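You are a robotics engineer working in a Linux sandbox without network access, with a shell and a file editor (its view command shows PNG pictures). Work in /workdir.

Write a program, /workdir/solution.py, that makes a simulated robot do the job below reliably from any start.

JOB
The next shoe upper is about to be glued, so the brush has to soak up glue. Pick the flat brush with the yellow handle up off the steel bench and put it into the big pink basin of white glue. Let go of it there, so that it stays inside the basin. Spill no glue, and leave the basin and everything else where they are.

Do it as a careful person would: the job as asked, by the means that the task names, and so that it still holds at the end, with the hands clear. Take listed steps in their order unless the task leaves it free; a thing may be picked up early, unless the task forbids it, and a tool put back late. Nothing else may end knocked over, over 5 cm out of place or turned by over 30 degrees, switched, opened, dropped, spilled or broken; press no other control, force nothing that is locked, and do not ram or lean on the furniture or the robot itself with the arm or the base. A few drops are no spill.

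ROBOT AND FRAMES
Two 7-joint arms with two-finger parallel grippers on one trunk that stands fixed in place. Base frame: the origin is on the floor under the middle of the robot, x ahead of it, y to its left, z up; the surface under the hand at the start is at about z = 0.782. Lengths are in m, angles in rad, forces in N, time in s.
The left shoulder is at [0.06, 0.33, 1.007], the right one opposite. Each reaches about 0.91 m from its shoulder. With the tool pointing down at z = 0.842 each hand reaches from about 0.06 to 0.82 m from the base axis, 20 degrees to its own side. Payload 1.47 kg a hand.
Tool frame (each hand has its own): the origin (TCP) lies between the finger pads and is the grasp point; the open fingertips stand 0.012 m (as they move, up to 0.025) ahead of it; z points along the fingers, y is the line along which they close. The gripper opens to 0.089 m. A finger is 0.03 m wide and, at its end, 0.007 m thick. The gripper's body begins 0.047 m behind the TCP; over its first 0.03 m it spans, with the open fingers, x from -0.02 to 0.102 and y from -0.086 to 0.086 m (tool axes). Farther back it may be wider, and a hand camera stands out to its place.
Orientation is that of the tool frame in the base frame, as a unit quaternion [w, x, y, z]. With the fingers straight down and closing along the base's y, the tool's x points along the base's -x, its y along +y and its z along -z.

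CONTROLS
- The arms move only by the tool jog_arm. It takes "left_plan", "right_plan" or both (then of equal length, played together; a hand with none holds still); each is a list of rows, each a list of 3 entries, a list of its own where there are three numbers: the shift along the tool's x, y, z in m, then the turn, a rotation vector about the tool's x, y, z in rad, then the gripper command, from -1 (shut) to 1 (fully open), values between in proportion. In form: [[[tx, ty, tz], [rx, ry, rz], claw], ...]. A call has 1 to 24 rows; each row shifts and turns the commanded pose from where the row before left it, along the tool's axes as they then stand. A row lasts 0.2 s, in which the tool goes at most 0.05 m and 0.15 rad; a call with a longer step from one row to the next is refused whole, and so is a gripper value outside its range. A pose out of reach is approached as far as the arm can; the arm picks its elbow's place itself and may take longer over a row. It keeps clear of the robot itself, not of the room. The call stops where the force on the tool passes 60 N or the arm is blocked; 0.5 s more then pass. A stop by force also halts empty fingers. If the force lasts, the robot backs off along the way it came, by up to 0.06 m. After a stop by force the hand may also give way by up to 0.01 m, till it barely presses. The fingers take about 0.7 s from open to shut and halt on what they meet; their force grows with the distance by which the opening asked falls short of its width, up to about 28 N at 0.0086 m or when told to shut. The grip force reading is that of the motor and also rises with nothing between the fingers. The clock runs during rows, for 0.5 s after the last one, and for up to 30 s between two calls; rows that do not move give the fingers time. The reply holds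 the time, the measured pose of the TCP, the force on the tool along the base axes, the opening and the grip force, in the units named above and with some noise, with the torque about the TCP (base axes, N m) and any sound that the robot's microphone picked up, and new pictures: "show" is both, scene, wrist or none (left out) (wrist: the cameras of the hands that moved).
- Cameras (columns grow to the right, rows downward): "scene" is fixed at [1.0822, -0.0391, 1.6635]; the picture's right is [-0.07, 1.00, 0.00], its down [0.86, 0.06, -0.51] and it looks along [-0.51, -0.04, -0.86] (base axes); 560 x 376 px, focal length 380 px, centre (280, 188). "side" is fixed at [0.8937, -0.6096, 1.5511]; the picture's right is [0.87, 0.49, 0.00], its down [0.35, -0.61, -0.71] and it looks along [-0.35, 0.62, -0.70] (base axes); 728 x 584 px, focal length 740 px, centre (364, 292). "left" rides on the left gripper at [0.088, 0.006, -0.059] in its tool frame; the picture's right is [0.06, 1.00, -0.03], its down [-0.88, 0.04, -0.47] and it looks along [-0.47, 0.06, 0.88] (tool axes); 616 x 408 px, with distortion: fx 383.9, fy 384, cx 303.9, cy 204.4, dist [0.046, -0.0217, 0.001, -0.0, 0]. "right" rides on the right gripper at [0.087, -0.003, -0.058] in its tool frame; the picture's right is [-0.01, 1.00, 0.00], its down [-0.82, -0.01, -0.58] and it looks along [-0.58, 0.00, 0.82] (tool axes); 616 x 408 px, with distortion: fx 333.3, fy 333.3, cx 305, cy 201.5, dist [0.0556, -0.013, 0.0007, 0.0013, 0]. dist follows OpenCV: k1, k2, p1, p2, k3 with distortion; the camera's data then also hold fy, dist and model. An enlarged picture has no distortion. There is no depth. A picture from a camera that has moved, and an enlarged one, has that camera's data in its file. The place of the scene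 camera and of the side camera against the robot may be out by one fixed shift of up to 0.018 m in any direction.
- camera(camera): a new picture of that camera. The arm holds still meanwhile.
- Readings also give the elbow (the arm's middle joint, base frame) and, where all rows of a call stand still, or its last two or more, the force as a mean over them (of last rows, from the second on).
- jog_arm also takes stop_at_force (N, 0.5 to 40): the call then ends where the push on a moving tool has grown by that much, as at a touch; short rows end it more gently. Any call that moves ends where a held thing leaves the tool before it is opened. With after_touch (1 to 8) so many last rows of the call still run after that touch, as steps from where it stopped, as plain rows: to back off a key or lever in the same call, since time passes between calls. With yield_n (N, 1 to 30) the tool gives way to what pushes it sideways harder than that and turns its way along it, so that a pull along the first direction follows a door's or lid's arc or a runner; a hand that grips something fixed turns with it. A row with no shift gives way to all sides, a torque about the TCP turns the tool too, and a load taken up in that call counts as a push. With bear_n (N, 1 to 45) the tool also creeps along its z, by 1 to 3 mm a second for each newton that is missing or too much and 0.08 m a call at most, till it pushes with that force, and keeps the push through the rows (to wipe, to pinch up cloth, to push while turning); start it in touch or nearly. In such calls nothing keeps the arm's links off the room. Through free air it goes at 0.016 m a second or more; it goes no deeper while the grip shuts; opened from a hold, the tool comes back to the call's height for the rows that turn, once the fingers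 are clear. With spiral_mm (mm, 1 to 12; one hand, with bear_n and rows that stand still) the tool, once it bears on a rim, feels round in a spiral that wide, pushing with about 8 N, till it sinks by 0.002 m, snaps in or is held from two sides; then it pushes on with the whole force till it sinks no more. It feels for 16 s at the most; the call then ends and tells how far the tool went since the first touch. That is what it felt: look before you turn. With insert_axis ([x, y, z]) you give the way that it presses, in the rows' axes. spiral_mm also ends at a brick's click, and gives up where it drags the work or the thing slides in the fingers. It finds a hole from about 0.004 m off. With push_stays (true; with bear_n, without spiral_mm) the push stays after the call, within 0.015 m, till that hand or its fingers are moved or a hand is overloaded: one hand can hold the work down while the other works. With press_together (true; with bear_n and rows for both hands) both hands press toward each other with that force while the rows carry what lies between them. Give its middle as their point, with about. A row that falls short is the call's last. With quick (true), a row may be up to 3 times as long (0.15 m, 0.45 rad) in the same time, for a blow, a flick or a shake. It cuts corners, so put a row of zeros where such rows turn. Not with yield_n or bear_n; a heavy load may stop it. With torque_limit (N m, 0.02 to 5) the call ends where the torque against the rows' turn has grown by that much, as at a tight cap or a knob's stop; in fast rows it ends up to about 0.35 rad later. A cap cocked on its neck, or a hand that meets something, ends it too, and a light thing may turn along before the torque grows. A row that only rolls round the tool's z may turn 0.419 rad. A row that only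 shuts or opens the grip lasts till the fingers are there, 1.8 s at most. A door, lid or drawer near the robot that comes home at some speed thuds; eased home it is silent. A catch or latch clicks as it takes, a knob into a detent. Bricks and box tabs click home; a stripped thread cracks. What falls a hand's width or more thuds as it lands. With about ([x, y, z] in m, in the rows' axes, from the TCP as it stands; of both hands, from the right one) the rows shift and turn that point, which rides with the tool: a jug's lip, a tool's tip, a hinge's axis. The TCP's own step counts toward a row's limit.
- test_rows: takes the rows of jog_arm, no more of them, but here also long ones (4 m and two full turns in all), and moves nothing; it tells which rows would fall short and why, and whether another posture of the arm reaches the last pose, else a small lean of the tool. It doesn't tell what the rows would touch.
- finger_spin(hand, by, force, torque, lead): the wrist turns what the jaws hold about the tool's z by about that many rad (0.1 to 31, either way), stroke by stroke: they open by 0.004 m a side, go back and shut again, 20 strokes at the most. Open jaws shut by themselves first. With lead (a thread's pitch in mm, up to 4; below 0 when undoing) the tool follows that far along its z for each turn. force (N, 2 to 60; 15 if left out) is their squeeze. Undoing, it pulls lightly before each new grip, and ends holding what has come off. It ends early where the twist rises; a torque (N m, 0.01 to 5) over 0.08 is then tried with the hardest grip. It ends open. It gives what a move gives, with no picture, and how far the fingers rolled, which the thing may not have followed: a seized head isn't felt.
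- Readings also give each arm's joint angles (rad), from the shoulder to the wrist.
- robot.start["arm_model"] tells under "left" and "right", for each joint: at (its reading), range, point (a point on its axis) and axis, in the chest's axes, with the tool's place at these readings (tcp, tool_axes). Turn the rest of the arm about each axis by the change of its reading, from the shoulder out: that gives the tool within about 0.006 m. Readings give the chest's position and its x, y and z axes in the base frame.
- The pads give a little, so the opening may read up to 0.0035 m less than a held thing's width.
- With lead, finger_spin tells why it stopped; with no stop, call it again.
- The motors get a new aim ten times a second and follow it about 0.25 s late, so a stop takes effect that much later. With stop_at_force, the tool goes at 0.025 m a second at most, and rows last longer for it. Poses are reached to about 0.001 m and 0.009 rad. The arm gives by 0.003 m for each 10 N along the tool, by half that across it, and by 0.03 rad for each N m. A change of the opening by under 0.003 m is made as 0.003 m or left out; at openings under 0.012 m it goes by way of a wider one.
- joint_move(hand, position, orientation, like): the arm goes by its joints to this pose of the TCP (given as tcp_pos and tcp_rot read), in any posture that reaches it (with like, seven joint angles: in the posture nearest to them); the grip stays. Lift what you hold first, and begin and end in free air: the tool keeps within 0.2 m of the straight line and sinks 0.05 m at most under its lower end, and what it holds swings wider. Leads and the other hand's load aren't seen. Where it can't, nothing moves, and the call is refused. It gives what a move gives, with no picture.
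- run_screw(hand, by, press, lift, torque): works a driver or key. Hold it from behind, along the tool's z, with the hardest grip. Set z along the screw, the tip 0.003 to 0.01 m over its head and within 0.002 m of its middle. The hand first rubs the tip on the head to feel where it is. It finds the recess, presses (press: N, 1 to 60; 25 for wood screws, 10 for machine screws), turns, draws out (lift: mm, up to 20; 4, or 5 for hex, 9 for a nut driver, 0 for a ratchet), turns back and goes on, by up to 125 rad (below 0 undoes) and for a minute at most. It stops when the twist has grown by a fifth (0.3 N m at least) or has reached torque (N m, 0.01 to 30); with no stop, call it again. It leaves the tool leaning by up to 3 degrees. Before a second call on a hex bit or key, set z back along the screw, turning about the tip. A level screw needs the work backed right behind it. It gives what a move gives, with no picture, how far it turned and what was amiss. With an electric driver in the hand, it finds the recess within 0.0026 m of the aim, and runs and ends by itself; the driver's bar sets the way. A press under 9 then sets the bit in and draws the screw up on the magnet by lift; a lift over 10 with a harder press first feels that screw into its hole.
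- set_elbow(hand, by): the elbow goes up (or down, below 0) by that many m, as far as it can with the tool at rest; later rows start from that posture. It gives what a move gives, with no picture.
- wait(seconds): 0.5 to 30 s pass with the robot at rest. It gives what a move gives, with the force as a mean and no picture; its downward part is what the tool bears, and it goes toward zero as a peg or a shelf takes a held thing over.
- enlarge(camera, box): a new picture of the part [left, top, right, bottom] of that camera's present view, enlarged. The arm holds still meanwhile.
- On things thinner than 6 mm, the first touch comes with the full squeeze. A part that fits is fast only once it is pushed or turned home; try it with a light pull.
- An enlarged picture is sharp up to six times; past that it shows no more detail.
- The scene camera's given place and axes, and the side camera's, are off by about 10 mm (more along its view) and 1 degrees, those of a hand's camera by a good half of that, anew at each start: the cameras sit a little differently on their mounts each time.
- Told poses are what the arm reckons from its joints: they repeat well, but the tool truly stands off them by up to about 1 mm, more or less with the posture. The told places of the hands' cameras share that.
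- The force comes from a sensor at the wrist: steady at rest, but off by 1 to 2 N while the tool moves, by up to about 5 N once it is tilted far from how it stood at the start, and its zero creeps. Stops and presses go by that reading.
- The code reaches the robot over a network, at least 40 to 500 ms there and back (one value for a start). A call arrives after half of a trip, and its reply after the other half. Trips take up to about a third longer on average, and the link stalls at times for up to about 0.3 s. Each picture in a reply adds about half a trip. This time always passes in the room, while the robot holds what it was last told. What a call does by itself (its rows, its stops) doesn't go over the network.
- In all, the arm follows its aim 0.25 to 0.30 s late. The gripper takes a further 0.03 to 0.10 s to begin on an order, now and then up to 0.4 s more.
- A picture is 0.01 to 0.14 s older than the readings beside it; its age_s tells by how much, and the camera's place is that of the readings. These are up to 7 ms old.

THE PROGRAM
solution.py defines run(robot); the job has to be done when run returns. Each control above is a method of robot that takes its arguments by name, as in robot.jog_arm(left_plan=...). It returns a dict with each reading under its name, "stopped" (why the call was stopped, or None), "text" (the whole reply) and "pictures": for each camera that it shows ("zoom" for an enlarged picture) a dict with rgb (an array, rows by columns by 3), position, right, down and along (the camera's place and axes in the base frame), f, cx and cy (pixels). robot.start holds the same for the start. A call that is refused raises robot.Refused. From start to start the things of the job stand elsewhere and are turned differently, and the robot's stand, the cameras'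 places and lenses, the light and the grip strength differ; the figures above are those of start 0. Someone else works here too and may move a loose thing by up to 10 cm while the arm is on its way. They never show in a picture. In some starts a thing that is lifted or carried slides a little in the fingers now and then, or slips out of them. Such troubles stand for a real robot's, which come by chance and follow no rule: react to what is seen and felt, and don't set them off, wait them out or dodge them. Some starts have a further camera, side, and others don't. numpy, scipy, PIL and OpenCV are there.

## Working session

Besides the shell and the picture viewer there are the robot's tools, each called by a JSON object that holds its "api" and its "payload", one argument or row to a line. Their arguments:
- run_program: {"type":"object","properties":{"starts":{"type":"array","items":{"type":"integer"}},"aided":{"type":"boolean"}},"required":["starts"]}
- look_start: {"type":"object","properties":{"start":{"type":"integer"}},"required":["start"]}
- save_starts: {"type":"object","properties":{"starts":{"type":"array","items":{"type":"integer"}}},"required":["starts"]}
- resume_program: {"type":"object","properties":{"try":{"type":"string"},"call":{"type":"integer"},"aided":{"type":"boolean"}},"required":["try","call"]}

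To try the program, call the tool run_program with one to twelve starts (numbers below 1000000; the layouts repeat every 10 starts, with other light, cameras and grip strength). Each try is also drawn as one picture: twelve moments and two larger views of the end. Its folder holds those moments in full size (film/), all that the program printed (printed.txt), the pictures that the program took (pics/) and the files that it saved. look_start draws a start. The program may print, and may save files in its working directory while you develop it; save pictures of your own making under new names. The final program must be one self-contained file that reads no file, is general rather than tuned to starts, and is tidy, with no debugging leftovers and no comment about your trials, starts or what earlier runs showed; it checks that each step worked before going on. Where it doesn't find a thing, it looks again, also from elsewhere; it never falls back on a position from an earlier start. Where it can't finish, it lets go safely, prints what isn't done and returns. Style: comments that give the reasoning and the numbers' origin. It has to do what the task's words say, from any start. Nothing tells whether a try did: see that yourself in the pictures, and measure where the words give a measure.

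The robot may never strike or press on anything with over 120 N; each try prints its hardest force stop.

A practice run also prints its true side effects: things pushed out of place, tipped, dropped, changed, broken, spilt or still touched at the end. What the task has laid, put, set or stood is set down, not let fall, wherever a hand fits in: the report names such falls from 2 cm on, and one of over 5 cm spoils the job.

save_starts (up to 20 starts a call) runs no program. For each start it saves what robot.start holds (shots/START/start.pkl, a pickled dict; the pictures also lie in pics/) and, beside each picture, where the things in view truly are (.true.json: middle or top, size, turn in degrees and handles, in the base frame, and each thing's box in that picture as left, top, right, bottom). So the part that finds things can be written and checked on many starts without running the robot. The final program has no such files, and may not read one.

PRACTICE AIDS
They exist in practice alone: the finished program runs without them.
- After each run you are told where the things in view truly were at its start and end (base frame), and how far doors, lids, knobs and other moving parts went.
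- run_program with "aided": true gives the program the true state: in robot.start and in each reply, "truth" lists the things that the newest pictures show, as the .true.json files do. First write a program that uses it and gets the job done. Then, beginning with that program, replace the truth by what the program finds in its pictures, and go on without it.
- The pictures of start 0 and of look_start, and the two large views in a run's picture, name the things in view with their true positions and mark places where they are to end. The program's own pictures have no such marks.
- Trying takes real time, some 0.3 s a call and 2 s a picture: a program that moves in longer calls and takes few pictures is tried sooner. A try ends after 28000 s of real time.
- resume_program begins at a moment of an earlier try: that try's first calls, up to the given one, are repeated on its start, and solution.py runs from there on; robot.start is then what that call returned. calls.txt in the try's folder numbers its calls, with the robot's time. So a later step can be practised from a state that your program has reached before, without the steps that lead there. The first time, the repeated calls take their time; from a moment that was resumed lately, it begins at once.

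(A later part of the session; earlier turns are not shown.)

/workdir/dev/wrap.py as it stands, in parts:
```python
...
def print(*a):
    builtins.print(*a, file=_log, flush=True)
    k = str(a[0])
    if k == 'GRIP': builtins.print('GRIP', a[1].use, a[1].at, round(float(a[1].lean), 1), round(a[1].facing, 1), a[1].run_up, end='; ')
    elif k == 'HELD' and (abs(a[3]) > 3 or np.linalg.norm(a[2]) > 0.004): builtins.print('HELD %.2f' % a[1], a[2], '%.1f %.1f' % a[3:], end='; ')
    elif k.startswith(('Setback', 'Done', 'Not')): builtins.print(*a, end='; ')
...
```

View /tmp/ends.png

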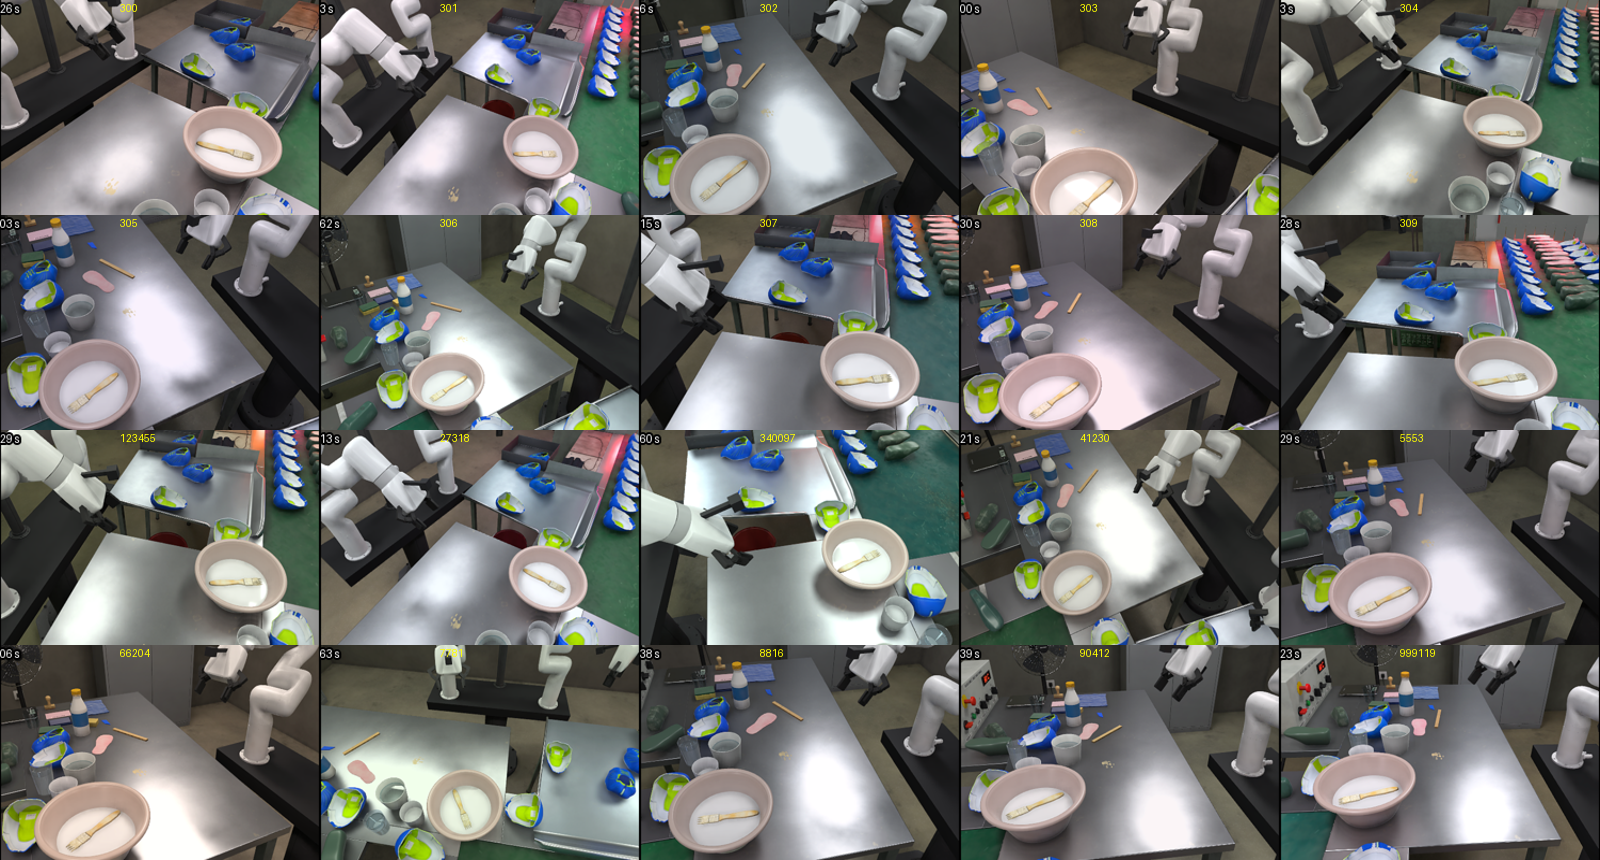

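View /workdir/runs/018_start66204/film.png

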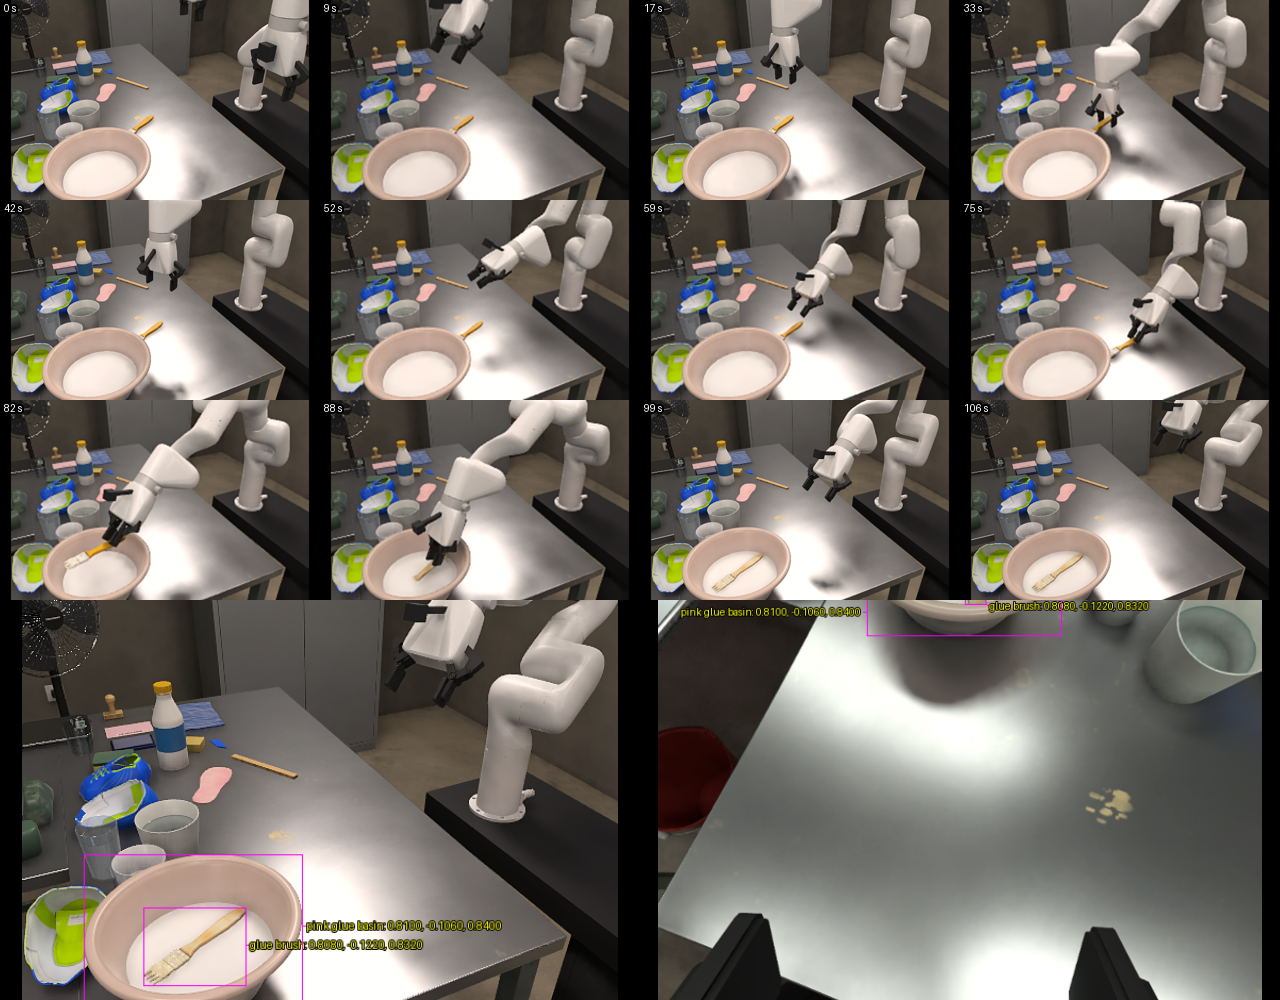

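View /workdir/runs/018_start7781/film.png

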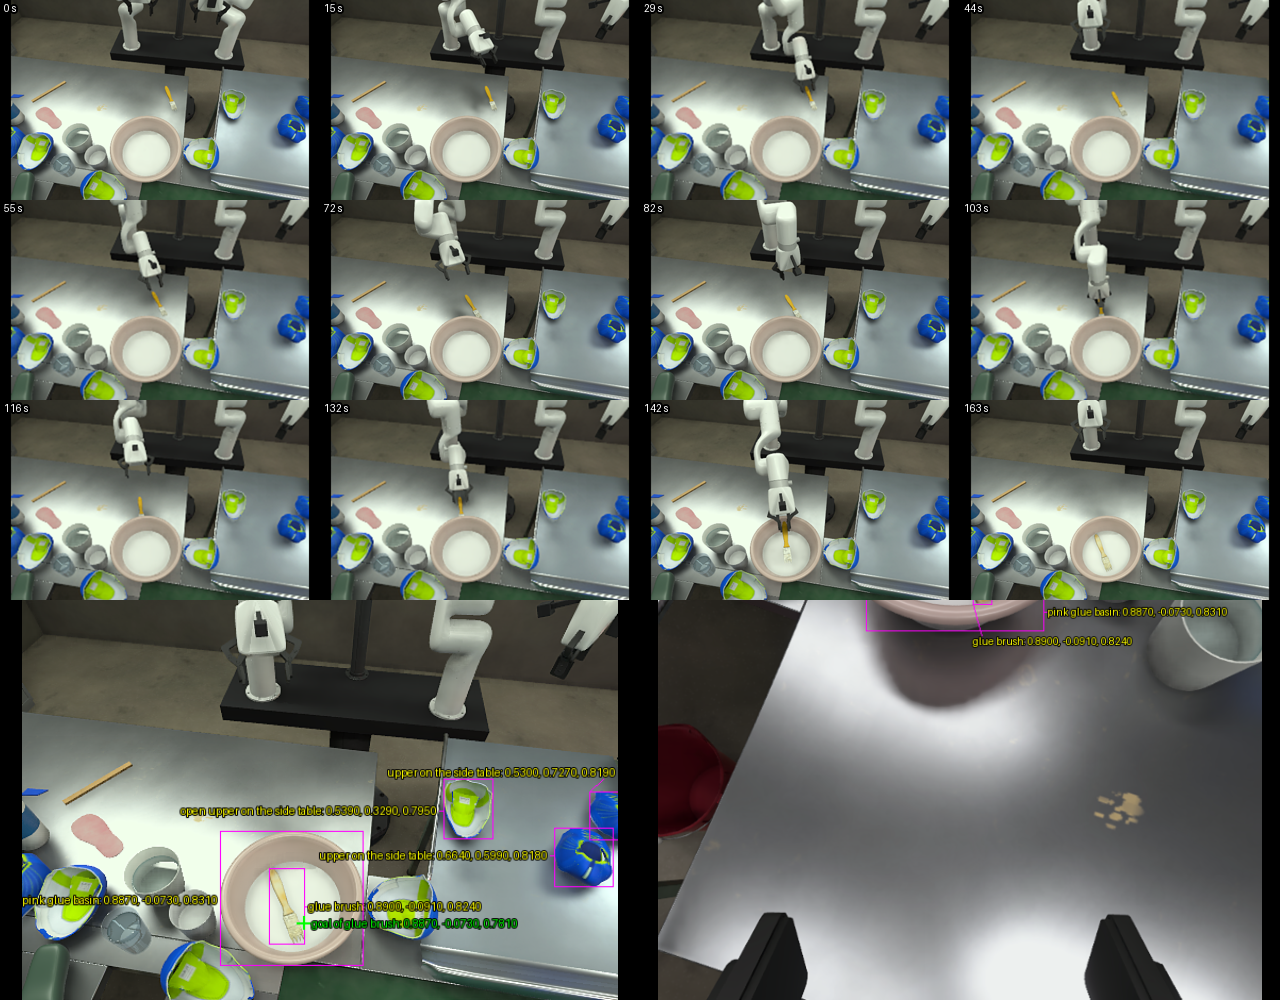

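```bash
cd /workdir && grep -nEi "truth|open\(|pickle|trial|debug|layout|earlier|start [0-9]|runs/" solution.py; grep -n "^import\|^from\|print(" solution.py; awk 'length>120' solution.py | wc -l; python3 - <<'EOF'
import ast,re
s=open('/workdir/solution.py').read(); t=ast.parse(s)
names=[n.name for n in ast.walk(t) if isinstance(n,(ast.FunctionDef,ast.ClassDef))]+re.findall(r'\b[A-Z][A-Z_]{2,}\b',s)
print('used once:',sorted({n for n in names if len(re.findall(r'\b'+n+r'\b',s))<2}))
EOF
diff <(grep -vE '^\s+print\("(HELD|SHIFT|AREA|AGAIN|DIP|GRIP|TOOK)"' core.py) solution.py && echo same; tail -22 solution.py
```

```text
14:from contextlib import suppress
15:from dataclasses import dataclass
16:from itertools import product
18:import cv2
19:import numpy as np
20:from scipy.optimize import least_squares, minimize
21:from scipy.spatial.transform import Rotation
959:                print("Done: the brush lies in the basin's glue.")
965:            print("Setback:", trouble)
971:    print(f"Not done: the brush was not seen in the basin ({trouble}).")
0
used once: ['BORDER_REPLICATE', 'CC_STAT_AREA', 'INTER_LINEAR', 'run']
same
        self.failed_grips.clear()


def run(robot):
    job = Job(robot)
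    misses, trouble = 0, "the rounds ran out"
    for rounds_left in range(ROUNDS, -1, -1):
        try:
            if job.verify():
                print("Done: the brush lies in the basin's glue.")
                return
            if rounds_left:
                job.advance()
        except (Setback, robot.Refused) as setback:
            trouble = str(setback)
            print("Setback:", trouble)
            misses += isinstance(setback, NotFound)
            if misses == 3:  # each was a search from all sides
                break
    with suppress(Setback, robot.Refused):
        job.free_hand()
    print(f"Not done: the brush was not seen in the basin ({trouble}).")
```

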